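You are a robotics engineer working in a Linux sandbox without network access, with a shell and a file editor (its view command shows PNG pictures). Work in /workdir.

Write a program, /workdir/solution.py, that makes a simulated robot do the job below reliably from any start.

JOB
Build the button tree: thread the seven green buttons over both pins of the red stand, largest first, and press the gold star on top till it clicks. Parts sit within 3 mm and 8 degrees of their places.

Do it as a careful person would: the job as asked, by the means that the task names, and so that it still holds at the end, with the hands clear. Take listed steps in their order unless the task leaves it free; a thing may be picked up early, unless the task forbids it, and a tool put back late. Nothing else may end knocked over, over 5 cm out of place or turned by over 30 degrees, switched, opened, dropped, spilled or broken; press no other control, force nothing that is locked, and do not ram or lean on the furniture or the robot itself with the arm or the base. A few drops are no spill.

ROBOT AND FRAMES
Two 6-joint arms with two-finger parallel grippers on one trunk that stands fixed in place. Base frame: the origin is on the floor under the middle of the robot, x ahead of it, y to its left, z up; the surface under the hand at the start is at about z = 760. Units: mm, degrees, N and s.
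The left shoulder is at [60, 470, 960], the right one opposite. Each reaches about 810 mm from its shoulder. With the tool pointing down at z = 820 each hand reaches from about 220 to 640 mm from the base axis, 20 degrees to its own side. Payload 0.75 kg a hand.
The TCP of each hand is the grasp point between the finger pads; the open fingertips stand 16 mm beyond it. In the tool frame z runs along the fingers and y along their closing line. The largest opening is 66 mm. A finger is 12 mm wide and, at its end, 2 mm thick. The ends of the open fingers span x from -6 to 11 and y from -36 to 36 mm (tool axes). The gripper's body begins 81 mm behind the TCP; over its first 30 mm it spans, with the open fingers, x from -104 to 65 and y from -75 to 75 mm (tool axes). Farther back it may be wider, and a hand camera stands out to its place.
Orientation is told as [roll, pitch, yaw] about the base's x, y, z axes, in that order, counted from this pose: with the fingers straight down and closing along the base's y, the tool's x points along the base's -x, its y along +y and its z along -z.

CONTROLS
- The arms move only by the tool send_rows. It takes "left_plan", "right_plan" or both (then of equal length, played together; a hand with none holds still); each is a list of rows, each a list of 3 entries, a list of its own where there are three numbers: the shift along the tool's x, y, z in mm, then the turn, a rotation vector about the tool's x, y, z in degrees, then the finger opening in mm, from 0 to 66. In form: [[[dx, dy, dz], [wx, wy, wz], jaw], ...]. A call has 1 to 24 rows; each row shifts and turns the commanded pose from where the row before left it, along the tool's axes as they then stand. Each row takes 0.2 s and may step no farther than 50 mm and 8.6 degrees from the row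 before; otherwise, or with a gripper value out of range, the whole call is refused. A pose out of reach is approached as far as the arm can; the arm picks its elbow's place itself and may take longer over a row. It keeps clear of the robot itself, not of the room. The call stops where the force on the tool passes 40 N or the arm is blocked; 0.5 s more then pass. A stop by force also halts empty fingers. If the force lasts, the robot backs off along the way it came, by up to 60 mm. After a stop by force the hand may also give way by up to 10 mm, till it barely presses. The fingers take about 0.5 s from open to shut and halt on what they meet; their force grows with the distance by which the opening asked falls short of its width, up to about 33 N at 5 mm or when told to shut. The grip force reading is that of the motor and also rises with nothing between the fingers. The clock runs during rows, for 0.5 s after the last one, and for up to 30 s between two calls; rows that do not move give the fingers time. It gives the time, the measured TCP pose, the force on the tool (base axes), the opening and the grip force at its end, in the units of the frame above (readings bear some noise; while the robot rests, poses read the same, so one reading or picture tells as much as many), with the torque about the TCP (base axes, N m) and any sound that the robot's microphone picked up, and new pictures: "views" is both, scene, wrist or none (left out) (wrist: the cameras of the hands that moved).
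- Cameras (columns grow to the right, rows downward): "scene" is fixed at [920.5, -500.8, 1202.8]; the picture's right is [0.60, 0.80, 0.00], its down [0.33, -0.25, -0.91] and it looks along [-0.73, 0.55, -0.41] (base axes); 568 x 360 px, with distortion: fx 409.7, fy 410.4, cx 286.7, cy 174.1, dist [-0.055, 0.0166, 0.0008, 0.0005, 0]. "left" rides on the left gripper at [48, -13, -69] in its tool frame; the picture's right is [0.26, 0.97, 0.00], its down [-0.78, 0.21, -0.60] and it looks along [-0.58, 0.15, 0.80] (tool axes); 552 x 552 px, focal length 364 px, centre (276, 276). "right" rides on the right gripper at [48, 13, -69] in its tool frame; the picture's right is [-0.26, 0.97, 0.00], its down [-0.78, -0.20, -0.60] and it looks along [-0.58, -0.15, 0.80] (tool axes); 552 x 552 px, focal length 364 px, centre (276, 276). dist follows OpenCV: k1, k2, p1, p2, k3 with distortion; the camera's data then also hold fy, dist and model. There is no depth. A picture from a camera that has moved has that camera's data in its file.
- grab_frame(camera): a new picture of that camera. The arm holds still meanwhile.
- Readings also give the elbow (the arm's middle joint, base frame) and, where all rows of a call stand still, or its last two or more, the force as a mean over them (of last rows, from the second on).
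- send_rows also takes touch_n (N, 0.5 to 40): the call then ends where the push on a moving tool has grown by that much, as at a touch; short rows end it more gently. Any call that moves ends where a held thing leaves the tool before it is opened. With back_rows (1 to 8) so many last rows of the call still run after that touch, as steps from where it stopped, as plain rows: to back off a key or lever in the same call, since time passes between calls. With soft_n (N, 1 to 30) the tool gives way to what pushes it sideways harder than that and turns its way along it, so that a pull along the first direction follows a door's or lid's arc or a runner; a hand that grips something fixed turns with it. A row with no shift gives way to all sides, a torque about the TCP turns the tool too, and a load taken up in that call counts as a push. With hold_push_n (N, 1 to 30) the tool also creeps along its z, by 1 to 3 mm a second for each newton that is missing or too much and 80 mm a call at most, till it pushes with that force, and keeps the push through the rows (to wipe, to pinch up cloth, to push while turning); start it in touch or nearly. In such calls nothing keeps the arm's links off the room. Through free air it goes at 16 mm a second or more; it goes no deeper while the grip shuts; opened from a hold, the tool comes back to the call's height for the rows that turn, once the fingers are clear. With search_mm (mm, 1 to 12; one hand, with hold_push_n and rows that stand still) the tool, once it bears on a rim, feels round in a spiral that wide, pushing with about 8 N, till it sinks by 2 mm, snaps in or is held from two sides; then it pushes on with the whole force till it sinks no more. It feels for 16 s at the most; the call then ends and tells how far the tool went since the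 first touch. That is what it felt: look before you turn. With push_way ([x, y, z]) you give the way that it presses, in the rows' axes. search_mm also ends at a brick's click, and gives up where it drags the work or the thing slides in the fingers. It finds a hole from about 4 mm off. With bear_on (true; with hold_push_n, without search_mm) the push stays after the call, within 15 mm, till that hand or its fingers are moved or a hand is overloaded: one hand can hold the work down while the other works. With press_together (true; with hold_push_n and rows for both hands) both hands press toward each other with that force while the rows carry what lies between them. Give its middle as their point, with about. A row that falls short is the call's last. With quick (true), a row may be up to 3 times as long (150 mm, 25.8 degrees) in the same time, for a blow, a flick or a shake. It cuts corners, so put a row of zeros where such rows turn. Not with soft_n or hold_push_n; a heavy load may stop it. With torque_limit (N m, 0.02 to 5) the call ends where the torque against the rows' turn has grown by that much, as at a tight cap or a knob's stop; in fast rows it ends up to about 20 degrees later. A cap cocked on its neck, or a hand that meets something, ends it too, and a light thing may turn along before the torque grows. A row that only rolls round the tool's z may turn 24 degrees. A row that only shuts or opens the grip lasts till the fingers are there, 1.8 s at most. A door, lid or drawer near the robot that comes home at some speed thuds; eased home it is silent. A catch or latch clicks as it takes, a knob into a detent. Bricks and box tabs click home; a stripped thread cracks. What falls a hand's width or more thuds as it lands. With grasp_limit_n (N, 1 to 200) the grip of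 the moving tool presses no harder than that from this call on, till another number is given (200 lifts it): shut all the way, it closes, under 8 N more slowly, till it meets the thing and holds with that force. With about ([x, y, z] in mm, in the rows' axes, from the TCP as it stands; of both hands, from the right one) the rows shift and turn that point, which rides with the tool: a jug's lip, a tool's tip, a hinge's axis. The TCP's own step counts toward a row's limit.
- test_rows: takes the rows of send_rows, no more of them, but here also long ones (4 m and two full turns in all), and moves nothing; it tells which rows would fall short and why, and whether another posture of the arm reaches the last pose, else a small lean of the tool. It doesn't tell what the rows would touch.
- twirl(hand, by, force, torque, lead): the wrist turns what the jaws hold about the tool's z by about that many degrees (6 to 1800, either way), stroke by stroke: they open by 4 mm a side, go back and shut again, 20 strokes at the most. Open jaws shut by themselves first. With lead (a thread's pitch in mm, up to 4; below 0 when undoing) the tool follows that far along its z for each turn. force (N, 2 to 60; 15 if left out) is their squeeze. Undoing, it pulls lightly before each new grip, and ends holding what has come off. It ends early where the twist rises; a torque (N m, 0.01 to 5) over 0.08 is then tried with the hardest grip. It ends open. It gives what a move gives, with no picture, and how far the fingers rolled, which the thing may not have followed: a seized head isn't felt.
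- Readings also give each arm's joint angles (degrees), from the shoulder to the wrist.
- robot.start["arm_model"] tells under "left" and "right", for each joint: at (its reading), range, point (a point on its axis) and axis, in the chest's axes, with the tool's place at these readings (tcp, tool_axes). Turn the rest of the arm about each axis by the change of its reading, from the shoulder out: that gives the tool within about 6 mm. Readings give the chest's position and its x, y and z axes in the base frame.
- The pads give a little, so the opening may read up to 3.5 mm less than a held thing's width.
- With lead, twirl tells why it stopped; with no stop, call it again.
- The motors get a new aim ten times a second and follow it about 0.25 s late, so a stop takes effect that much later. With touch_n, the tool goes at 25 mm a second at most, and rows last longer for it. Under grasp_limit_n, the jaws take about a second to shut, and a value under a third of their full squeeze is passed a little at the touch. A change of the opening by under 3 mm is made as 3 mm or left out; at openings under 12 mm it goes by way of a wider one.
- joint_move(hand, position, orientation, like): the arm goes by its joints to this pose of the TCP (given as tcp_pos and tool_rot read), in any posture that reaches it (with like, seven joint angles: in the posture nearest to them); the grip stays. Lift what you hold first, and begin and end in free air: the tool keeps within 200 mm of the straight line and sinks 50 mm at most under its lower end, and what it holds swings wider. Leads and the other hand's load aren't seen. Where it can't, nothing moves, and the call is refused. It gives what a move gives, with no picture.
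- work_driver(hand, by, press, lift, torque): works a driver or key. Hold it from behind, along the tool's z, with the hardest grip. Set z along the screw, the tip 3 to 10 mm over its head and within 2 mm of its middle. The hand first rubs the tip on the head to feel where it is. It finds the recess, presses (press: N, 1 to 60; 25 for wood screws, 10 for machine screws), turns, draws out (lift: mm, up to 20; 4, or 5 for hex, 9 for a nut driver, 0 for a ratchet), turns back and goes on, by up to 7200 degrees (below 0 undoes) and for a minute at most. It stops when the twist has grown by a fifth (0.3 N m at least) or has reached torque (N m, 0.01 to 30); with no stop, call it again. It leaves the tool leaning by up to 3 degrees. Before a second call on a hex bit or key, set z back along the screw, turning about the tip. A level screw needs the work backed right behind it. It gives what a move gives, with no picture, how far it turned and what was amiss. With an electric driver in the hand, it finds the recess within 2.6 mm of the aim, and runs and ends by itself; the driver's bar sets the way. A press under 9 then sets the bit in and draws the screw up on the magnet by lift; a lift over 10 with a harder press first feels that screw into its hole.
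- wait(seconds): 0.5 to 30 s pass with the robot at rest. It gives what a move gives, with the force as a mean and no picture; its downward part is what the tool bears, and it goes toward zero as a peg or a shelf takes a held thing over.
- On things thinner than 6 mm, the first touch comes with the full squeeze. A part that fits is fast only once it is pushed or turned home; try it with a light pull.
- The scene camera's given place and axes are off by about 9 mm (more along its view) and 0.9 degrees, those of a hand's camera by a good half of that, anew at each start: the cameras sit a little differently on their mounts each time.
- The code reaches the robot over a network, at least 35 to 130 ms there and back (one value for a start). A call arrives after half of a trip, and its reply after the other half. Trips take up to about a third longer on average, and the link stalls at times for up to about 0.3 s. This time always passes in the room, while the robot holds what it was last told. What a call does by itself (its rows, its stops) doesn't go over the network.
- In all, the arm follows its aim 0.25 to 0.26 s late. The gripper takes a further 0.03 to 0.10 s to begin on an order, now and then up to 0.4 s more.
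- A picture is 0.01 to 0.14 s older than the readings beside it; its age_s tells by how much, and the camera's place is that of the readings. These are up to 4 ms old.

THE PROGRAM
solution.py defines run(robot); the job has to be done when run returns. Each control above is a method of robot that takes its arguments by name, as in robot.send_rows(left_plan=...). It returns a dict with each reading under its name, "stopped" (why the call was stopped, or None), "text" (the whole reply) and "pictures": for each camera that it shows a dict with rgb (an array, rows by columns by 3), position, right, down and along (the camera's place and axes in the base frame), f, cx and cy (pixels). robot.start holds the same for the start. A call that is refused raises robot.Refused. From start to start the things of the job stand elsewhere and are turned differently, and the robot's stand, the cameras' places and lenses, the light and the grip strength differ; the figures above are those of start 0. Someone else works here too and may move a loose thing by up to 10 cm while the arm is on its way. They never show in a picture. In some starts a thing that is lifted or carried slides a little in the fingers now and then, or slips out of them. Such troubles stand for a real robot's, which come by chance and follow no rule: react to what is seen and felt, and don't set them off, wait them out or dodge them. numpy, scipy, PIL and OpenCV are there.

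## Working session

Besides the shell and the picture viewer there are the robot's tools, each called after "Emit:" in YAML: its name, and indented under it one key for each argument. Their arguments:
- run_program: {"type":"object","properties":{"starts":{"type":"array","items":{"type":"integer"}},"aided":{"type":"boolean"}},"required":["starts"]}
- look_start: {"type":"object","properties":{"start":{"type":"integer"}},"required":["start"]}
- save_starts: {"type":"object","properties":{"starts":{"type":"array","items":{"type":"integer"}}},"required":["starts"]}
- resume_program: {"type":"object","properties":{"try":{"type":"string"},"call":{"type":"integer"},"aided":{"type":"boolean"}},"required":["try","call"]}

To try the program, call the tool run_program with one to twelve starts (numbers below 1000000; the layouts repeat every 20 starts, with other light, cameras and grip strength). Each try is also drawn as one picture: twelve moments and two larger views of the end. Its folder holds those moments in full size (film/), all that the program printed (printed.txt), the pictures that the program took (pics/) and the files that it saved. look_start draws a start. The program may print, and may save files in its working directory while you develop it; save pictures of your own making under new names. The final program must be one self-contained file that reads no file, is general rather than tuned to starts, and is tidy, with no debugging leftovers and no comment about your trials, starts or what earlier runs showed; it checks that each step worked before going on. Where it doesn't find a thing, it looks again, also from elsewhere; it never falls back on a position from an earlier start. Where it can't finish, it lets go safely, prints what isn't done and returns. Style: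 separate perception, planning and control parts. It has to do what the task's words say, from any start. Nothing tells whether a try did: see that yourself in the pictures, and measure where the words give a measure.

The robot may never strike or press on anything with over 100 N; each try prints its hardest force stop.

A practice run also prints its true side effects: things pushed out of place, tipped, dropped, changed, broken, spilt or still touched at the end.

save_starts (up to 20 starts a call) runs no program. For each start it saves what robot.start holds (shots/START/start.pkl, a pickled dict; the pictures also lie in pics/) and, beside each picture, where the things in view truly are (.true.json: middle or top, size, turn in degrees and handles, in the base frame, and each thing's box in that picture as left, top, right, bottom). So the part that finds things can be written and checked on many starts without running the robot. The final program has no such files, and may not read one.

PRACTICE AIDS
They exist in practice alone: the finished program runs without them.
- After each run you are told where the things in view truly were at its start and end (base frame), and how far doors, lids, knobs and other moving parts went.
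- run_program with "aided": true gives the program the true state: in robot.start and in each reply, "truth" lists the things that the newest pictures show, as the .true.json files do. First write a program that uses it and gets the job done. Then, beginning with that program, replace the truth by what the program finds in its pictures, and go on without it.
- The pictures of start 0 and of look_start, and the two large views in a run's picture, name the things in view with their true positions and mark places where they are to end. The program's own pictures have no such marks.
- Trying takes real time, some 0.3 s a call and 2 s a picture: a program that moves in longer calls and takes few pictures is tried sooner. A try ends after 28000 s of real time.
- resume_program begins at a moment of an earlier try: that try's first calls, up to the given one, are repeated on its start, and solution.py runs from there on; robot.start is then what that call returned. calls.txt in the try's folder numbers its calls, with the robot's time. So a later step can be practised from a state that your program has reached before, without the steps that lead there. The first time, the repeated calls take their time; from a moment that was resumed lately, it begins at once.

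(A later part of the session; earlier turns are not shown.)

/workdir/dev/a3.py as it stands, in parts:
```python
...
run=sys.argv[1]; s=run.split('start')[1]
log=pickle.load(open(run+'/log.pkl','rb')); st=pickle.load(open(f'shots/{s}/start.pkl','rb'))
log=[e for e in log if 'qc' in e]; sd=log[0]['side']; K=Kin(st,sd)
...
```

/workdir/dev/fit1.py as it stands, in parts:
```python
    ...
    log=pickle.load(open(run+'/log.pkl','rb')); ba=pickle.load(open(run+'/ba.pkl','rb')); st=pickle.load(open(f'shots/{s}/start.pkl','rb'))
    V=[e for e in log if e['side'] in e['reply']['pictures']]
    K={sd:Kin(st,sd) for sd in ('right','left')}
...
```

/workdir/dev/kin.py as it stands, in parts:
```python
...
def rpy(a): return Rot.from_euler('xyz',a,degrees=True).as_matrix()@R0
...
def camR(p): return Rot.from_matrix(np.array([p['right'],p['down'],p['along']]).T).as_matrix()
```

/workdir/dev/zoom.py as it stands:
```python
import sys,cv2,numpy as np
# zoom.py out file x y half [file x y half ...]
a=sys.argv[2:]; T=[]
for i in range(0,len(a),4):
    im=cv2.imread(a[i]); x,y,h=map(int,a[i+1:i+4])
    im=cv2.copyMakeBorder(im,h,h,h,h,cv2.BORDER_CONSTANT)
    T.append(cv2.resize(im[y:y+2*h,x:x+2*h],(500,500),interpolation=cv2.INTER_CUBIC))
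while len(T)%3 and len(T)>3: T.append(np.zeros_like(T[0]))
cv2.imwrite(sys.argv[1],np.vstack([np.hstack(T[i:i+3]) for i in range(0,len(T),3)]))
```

```bash
cd /workdir; cat > dev/geo.py <<'E'
import sys,pickle,cv2; sys.path.insert(0,'dev')
from kin import *
np.set_printoptions(precision=2,suppress=True,linewidth=200)
run='runs/004_start0'
log=pickle.load(open(run+'/log.pkl','rb')); ba=pickle.load(open(run+'/ba.pkl','rb'))
V=[e for e in log if e['side'] in e['reply']['pictures']]
x=np.array([0.7,0.68,0.,-1.28,-0.14,5.74,-4.43]); G=Rot.from_rotvec(np.radians(x[:3])).as_matrix(); c0=np.array([400,0,900])
C=(ba['C']-c0)@G.T*(1+x[6]/100)+c0+x[3:6]; R=G@ba['R']; X=(ba['X']-c0)@G.T*(1+x[6]/100)+c0+x[3:6]
h,b=np.histogram(X[:,2],np.arange(740,800,1.)); print([(int(a),int(c)) for a,c in zip(b,h) if c>15])
def img(i): return V[i]['reply']['pictures'][V[i]['side']]['rgb']
def rect(i,o,ex,ey,n=500,s=0.3):
    g=(np.arange(n)-n/2)*s; P=o+g[None,:,None]*ex+g[:,None,None]*ey
    p=(P-C[i])@R[i]; u=364.1*p[...,:2]/p[...,2:]+275.5
    return cv2.remap(img(i),u[...,0].astype('f'),u[...,1].astype('f'),cv2.INTER_CUBIC)[...,::-1].copy()
if __name__=='__main__':
    T=[]
    for i in (2,43,46,8,5,48):
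        d=np.array([465,-100,0])-C[i]; d[2]=0; d/=np.linalg.norm(d)
        t=rect(i,np.array([465,-100,845.]),np.array([d[1],-d[0],0]),np.array([0,0,-1.]),n=540,s=0.3)
        for z in range(770,930,10): y=int(270-(z-845)/.3); cv2.line(t,(0,y),(40,y),(0,255,255),1); cv2.putText(t,str(z),(42,y+4),0,.4,(0,255,255))
        T.append(t)
    cv2.imwrite('dev/m.png',np.vstack([np.hstack(T[:3]),np.hstack(T[3:])]))
E
python3 dev/geo.py
```

```text
[(755, 18), (756, 17), (757, 16), (758, 32), (759, 33), (760, 66), (761, 85), (762, 203), (763, 302), (764, 149), (765, 98), (766, 61), (767, 60), (768, 42), (769, 54), (770, 26), (771, 31), (772, 25), (773, 17), (774, 16), (775, 21), (776, 22), (777, 21)]
```

View /workdir/dev/m.png

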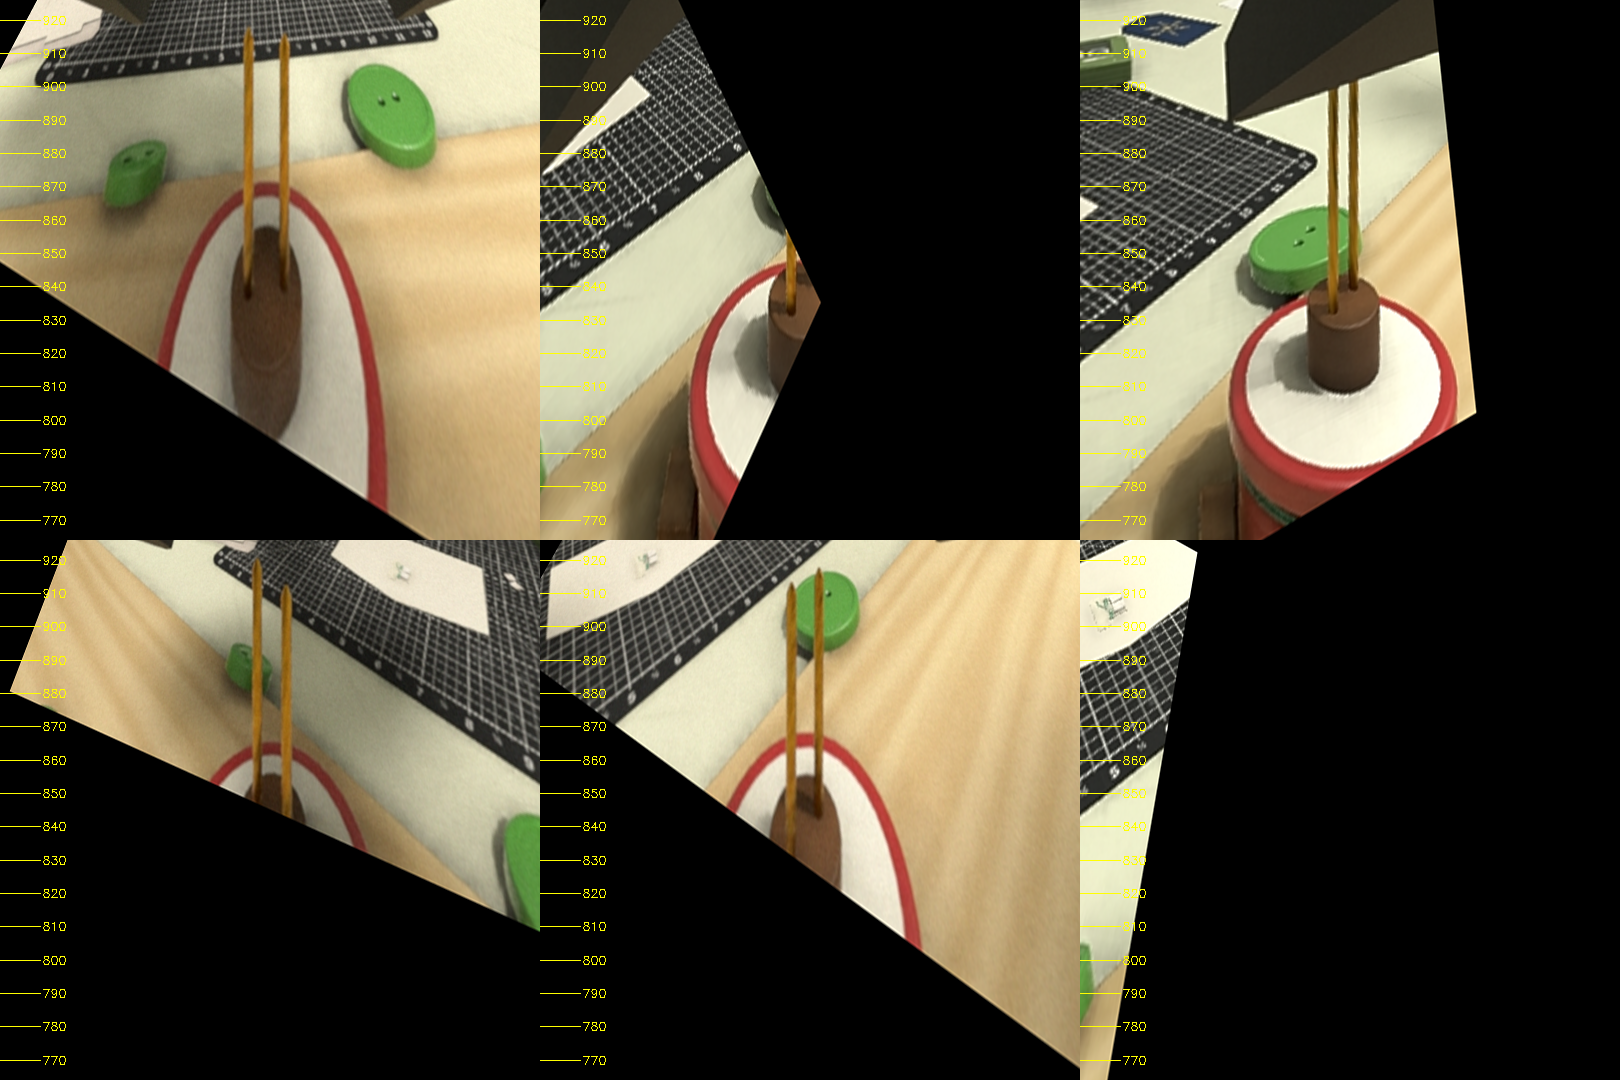

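```bash
cd /workdir; df -h /workdir | tail -1; P=runs/003_start0/pics; python3 dev/zoom.py dev/m.png $P/079_right.png 155 235 40 $P/079_right.png 435 175 40 $P/077_right.png 280 205 40  $P/076_right.png 235 220 40 $P/076_right.png 345 195 40 shots/0/pics/000_left.png 390 260 40
cat > dev/a4.py <<'E'
import sys,pickle,cv2; sys.path.insert(0,'dev')
from kin import *
np.set_printoptions(precision=1,suppress=True,linewidth=200)
# platform corners from scene pictures
def ray(s,u,v):
    p=pickle.load(open(f'shots/{s}/start.pkl','rb'))['pictures']['scene']
    K=np.array([[p['f'],0,p['cx']],[0,p['fy'],p['cy']],[0,0,1]])
    x=cv2.undistortPoints(np.array([[[u,v]]],float),K,p['dist'])[0,0]
    return p['position'],camR(p)@np.r_[x,1]
for z in (820,840,860,880):
    o=[]
    for s,u,v in ((0,424,114),(0,0,217),(1,152,126),(1,567,172)):
        c,d=ray(s,u,v); o.append(c+d*(z-c[2])/d[2])
    print(z,*o)
E
python3 dev/a4.py
```

```text
/dev/vda        252G  1.8G   80G   3% /
820 [129.  679.3 820. ] [  74.6 -539.4  820. ] [ 166.6 -585.3  820. ] [-23.4 477.9 820. ]
840 [170.3 617.6 840. ] [ 118.8 -537.4  840. ] [ 207.4 -544.5  840. ] [ 26.4 468.4 840. ]
860 [211.7 556.  860. ] [ 163.  -535.3  860. ] [ 248.3 -503.6  860. ] [ 76.2 459.  860. ]
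880 [253.  494.3 880. ] [ 207.2 -533.3  880. ] [ 289.1 -462.7  880. ] [126.  449.6 880. ]
```

View /workdir/dev/m.png

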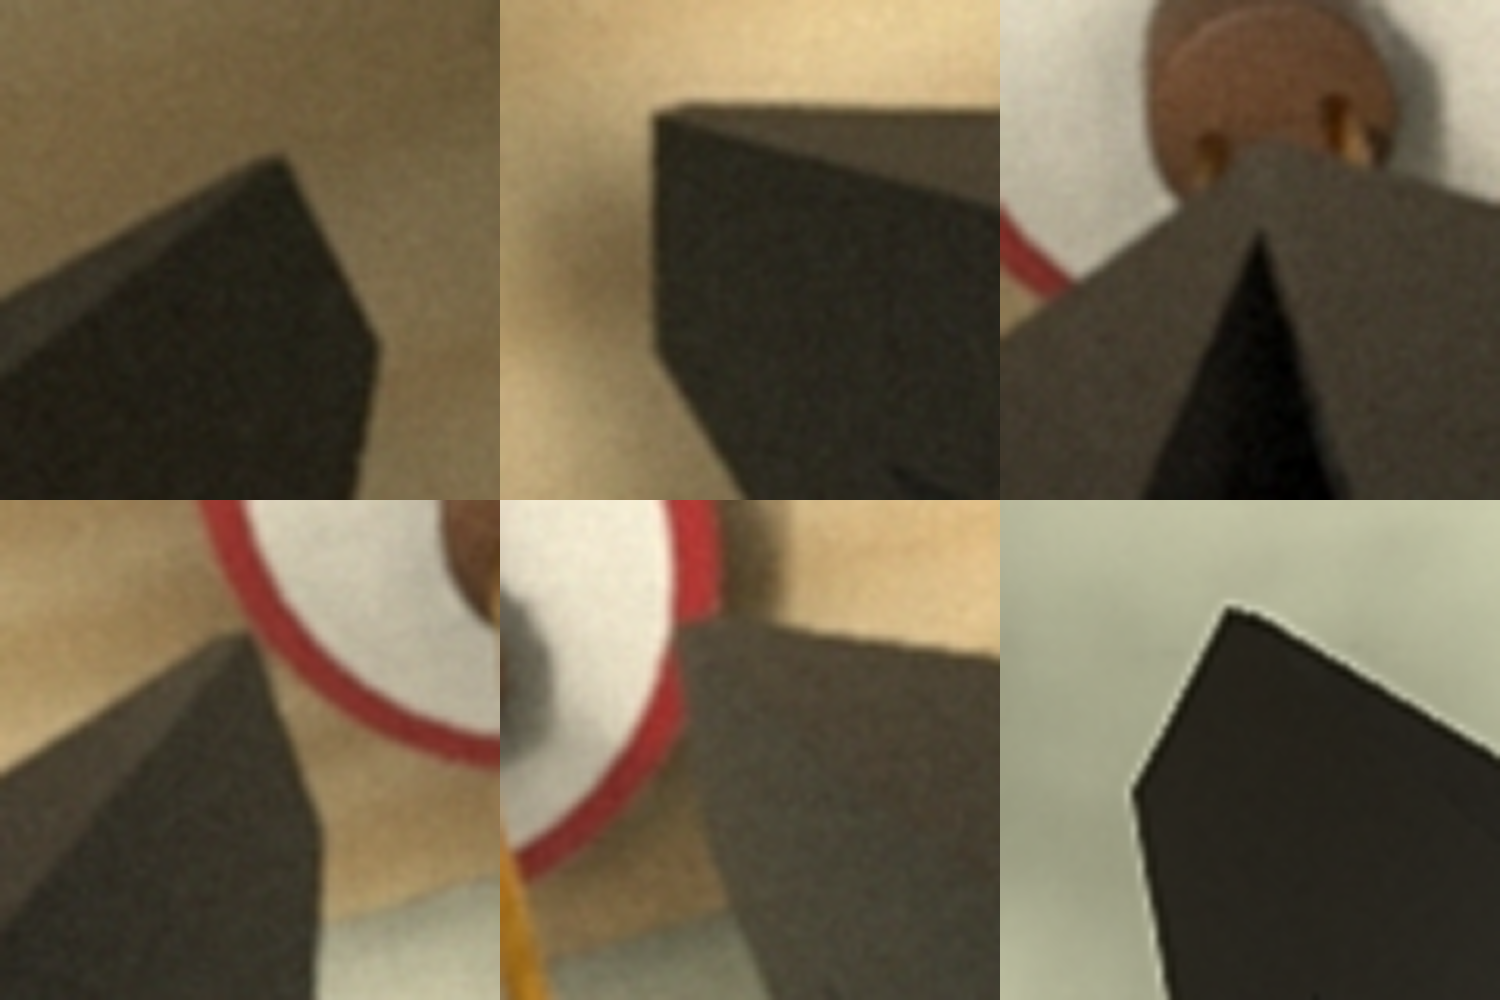

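```bash
cd /workdir; cat > dev/a5.py <<'E'
import sys,pickle,cv2; sys.path.insert(0,'dev')
from kin import *
np.set_printoptions(precision=2,suppress=True,linewidth=200)
for s in (0,3):
  log=pickle.load(open(f'runs/004_start{s}/log.pkl','rb'))
  for sd in ('right','left'):
    A=[];b=[];Rs=[]
    for e in log:
        L=e['reply']
        if e['side']==sd and sd in L['pictures']:
            p=L['pictures'][sd]; R=rpy(L[sd+'_tool_rot']); A.append(np.hstack([R,np.eye(3)])); b.append(p['position']-np.array(L[sd+'_tcp_pos'])); Rs.append(R.T@camR(p))
    x,res,_,_=np.linalg.lstsq(np.vstack(A),np.hstack(b),rcond=None); print(s,sd,'cam in tool + base const',x,np.sqrt(res/len(A)/3))
    if s==0 and sd=='right':
        cp=np.mean([a[:,:3].T@bb for a,bb in zip(A,b)],0); cR=Rot.from_matrix(np.array(Rs)).mean().as_matrix()
        c=cp+[-3.64,-5.69,0.09]; Rc=Rot.from_rotvec(np.radians([-0.55,-0.28,0.19])).as_matrix()@cR; print('true cam',c)
        for nm,u,v,y in (('A-',160.1,219.6,-33),('B-',176,250.2,-33),('A+',419.5,153.4,33),('B+',419.8,191,33),('A-25',195+250/6.25,180+132/6.25,-12.5),('B-25',195+323/6.25,180+322/6.25,-12.5)):
            d=Rc@[(u-276)/364.1,(v-276)/364.1,1]; print(nm,c+d*(y-c[1])/d[1],'at z=16',c+d*(16-c[2])/d[2])
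E
python3 dev/a5.py; cat > dev/a6.py <<'E'
import pickle,cv2,numpy as np
T=[]
for sd in ('right','left'):
    M=np.array([pickle.load(open(f'shots/{s}/start.pkl','rb'))['pictures'][sd]['rgb'] for s in range(20)])
    T.append(M.mean(0)[...,::-1].astype(np.uint8))
cv2.imwrite('dev/m.png',np.hstack(T))
E
python3 dev/a6.py
```

```text
0 right cam in tool + base const [ 47.8   12.63 -69.44   0.09  -1.08   0.11] [0.15]
true cam [ 44.05   6.07 -69.49]
A- [  8.84 -33.    13.99] at z=16 [  7.99 -33.94  16.  ]
B- [ -0.84 -33.    14.09] at z=16 [ -1.86 -33.89  16.  ]
A+ [ 7.01 33.   18.08] at z=16 [ 7.89 32.36 16.  ]
B+ [-3.28 33.   18.77] at z=16 [-1.8  32.15 16.  ]
A-25 [  9.43 -12.5   12.15] at z=16 [  7.79 -13.38  16.  ]
B-25 [  0.27 -12.5   12.86] at z=16 [ -1.4  -13.21  16.  ]
0 left cam in tool + base const [ 47.81 -12.61 -69.42   0.18   0.05   0.33] [0.15]
3 right cam in tool + base const [ 47.81  12.62 -69.38  -1.02   1.11   0.28] [0.16]
3 left cam in tool + base const [ 47.86 -12.6  -69.41  -0.01  -0.28   0.39] [0.15]
```

View /workdir/dev/m.png

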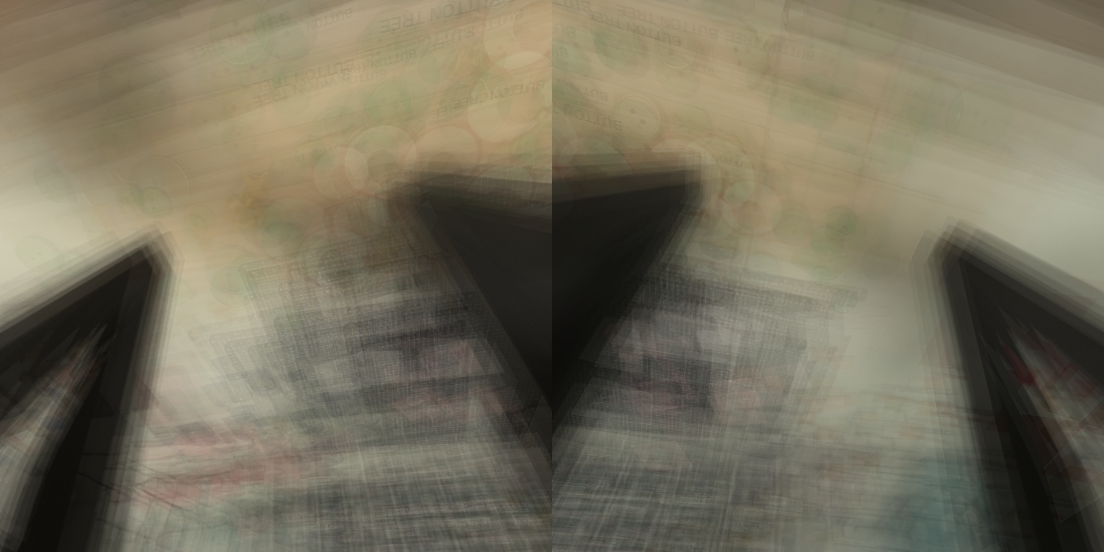

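```bash
cd /workdir; cat > dev/a7.py <<'E'
import pickle,cv2,numpy as np
T=[]
for s in range(20):
    st=pickle.load(open(f'shots/{s}/start.pkl','rb'))
    for sd in ('right','left')[s%2:s%2+1]:
        im=st['pictures'][sd]['rgb'][:340]; a=cv2.GaussianBlur(im.astype('f'),(0,0),0.8); r,g,b=a.transpose(2,0,1); S=r+g+b+30
        green=np.clip(((g-np.maximum(r,b))/S-0.03)/0.05,0,1)
        gold=np.clip(((np.minimum(r,g)-b)/S-0.15)/0.06,0,1)*(r>g)
        red=np.clip(((r-2*g+b)/S-0.10)/0.08,0,1)
        m=(np.dstack([gold*0,green+gold*.7,red+gold]).clip(0,1)*255).astype(np.uint8)
        m[...,0]=(gold*255)
        T.append(cv2.resize(np.vstack([im[...,::-1],m]),None,fx=.6,fy=.6,interpolation=cv2.INTER_AREA))
cv2.imwrite('dev/m.png',np.vstack([np.hstack(T[i:i+5]) for i in range(0,20,5)]))
E
python3 dev/a7.py
```

```text
(no output)
```

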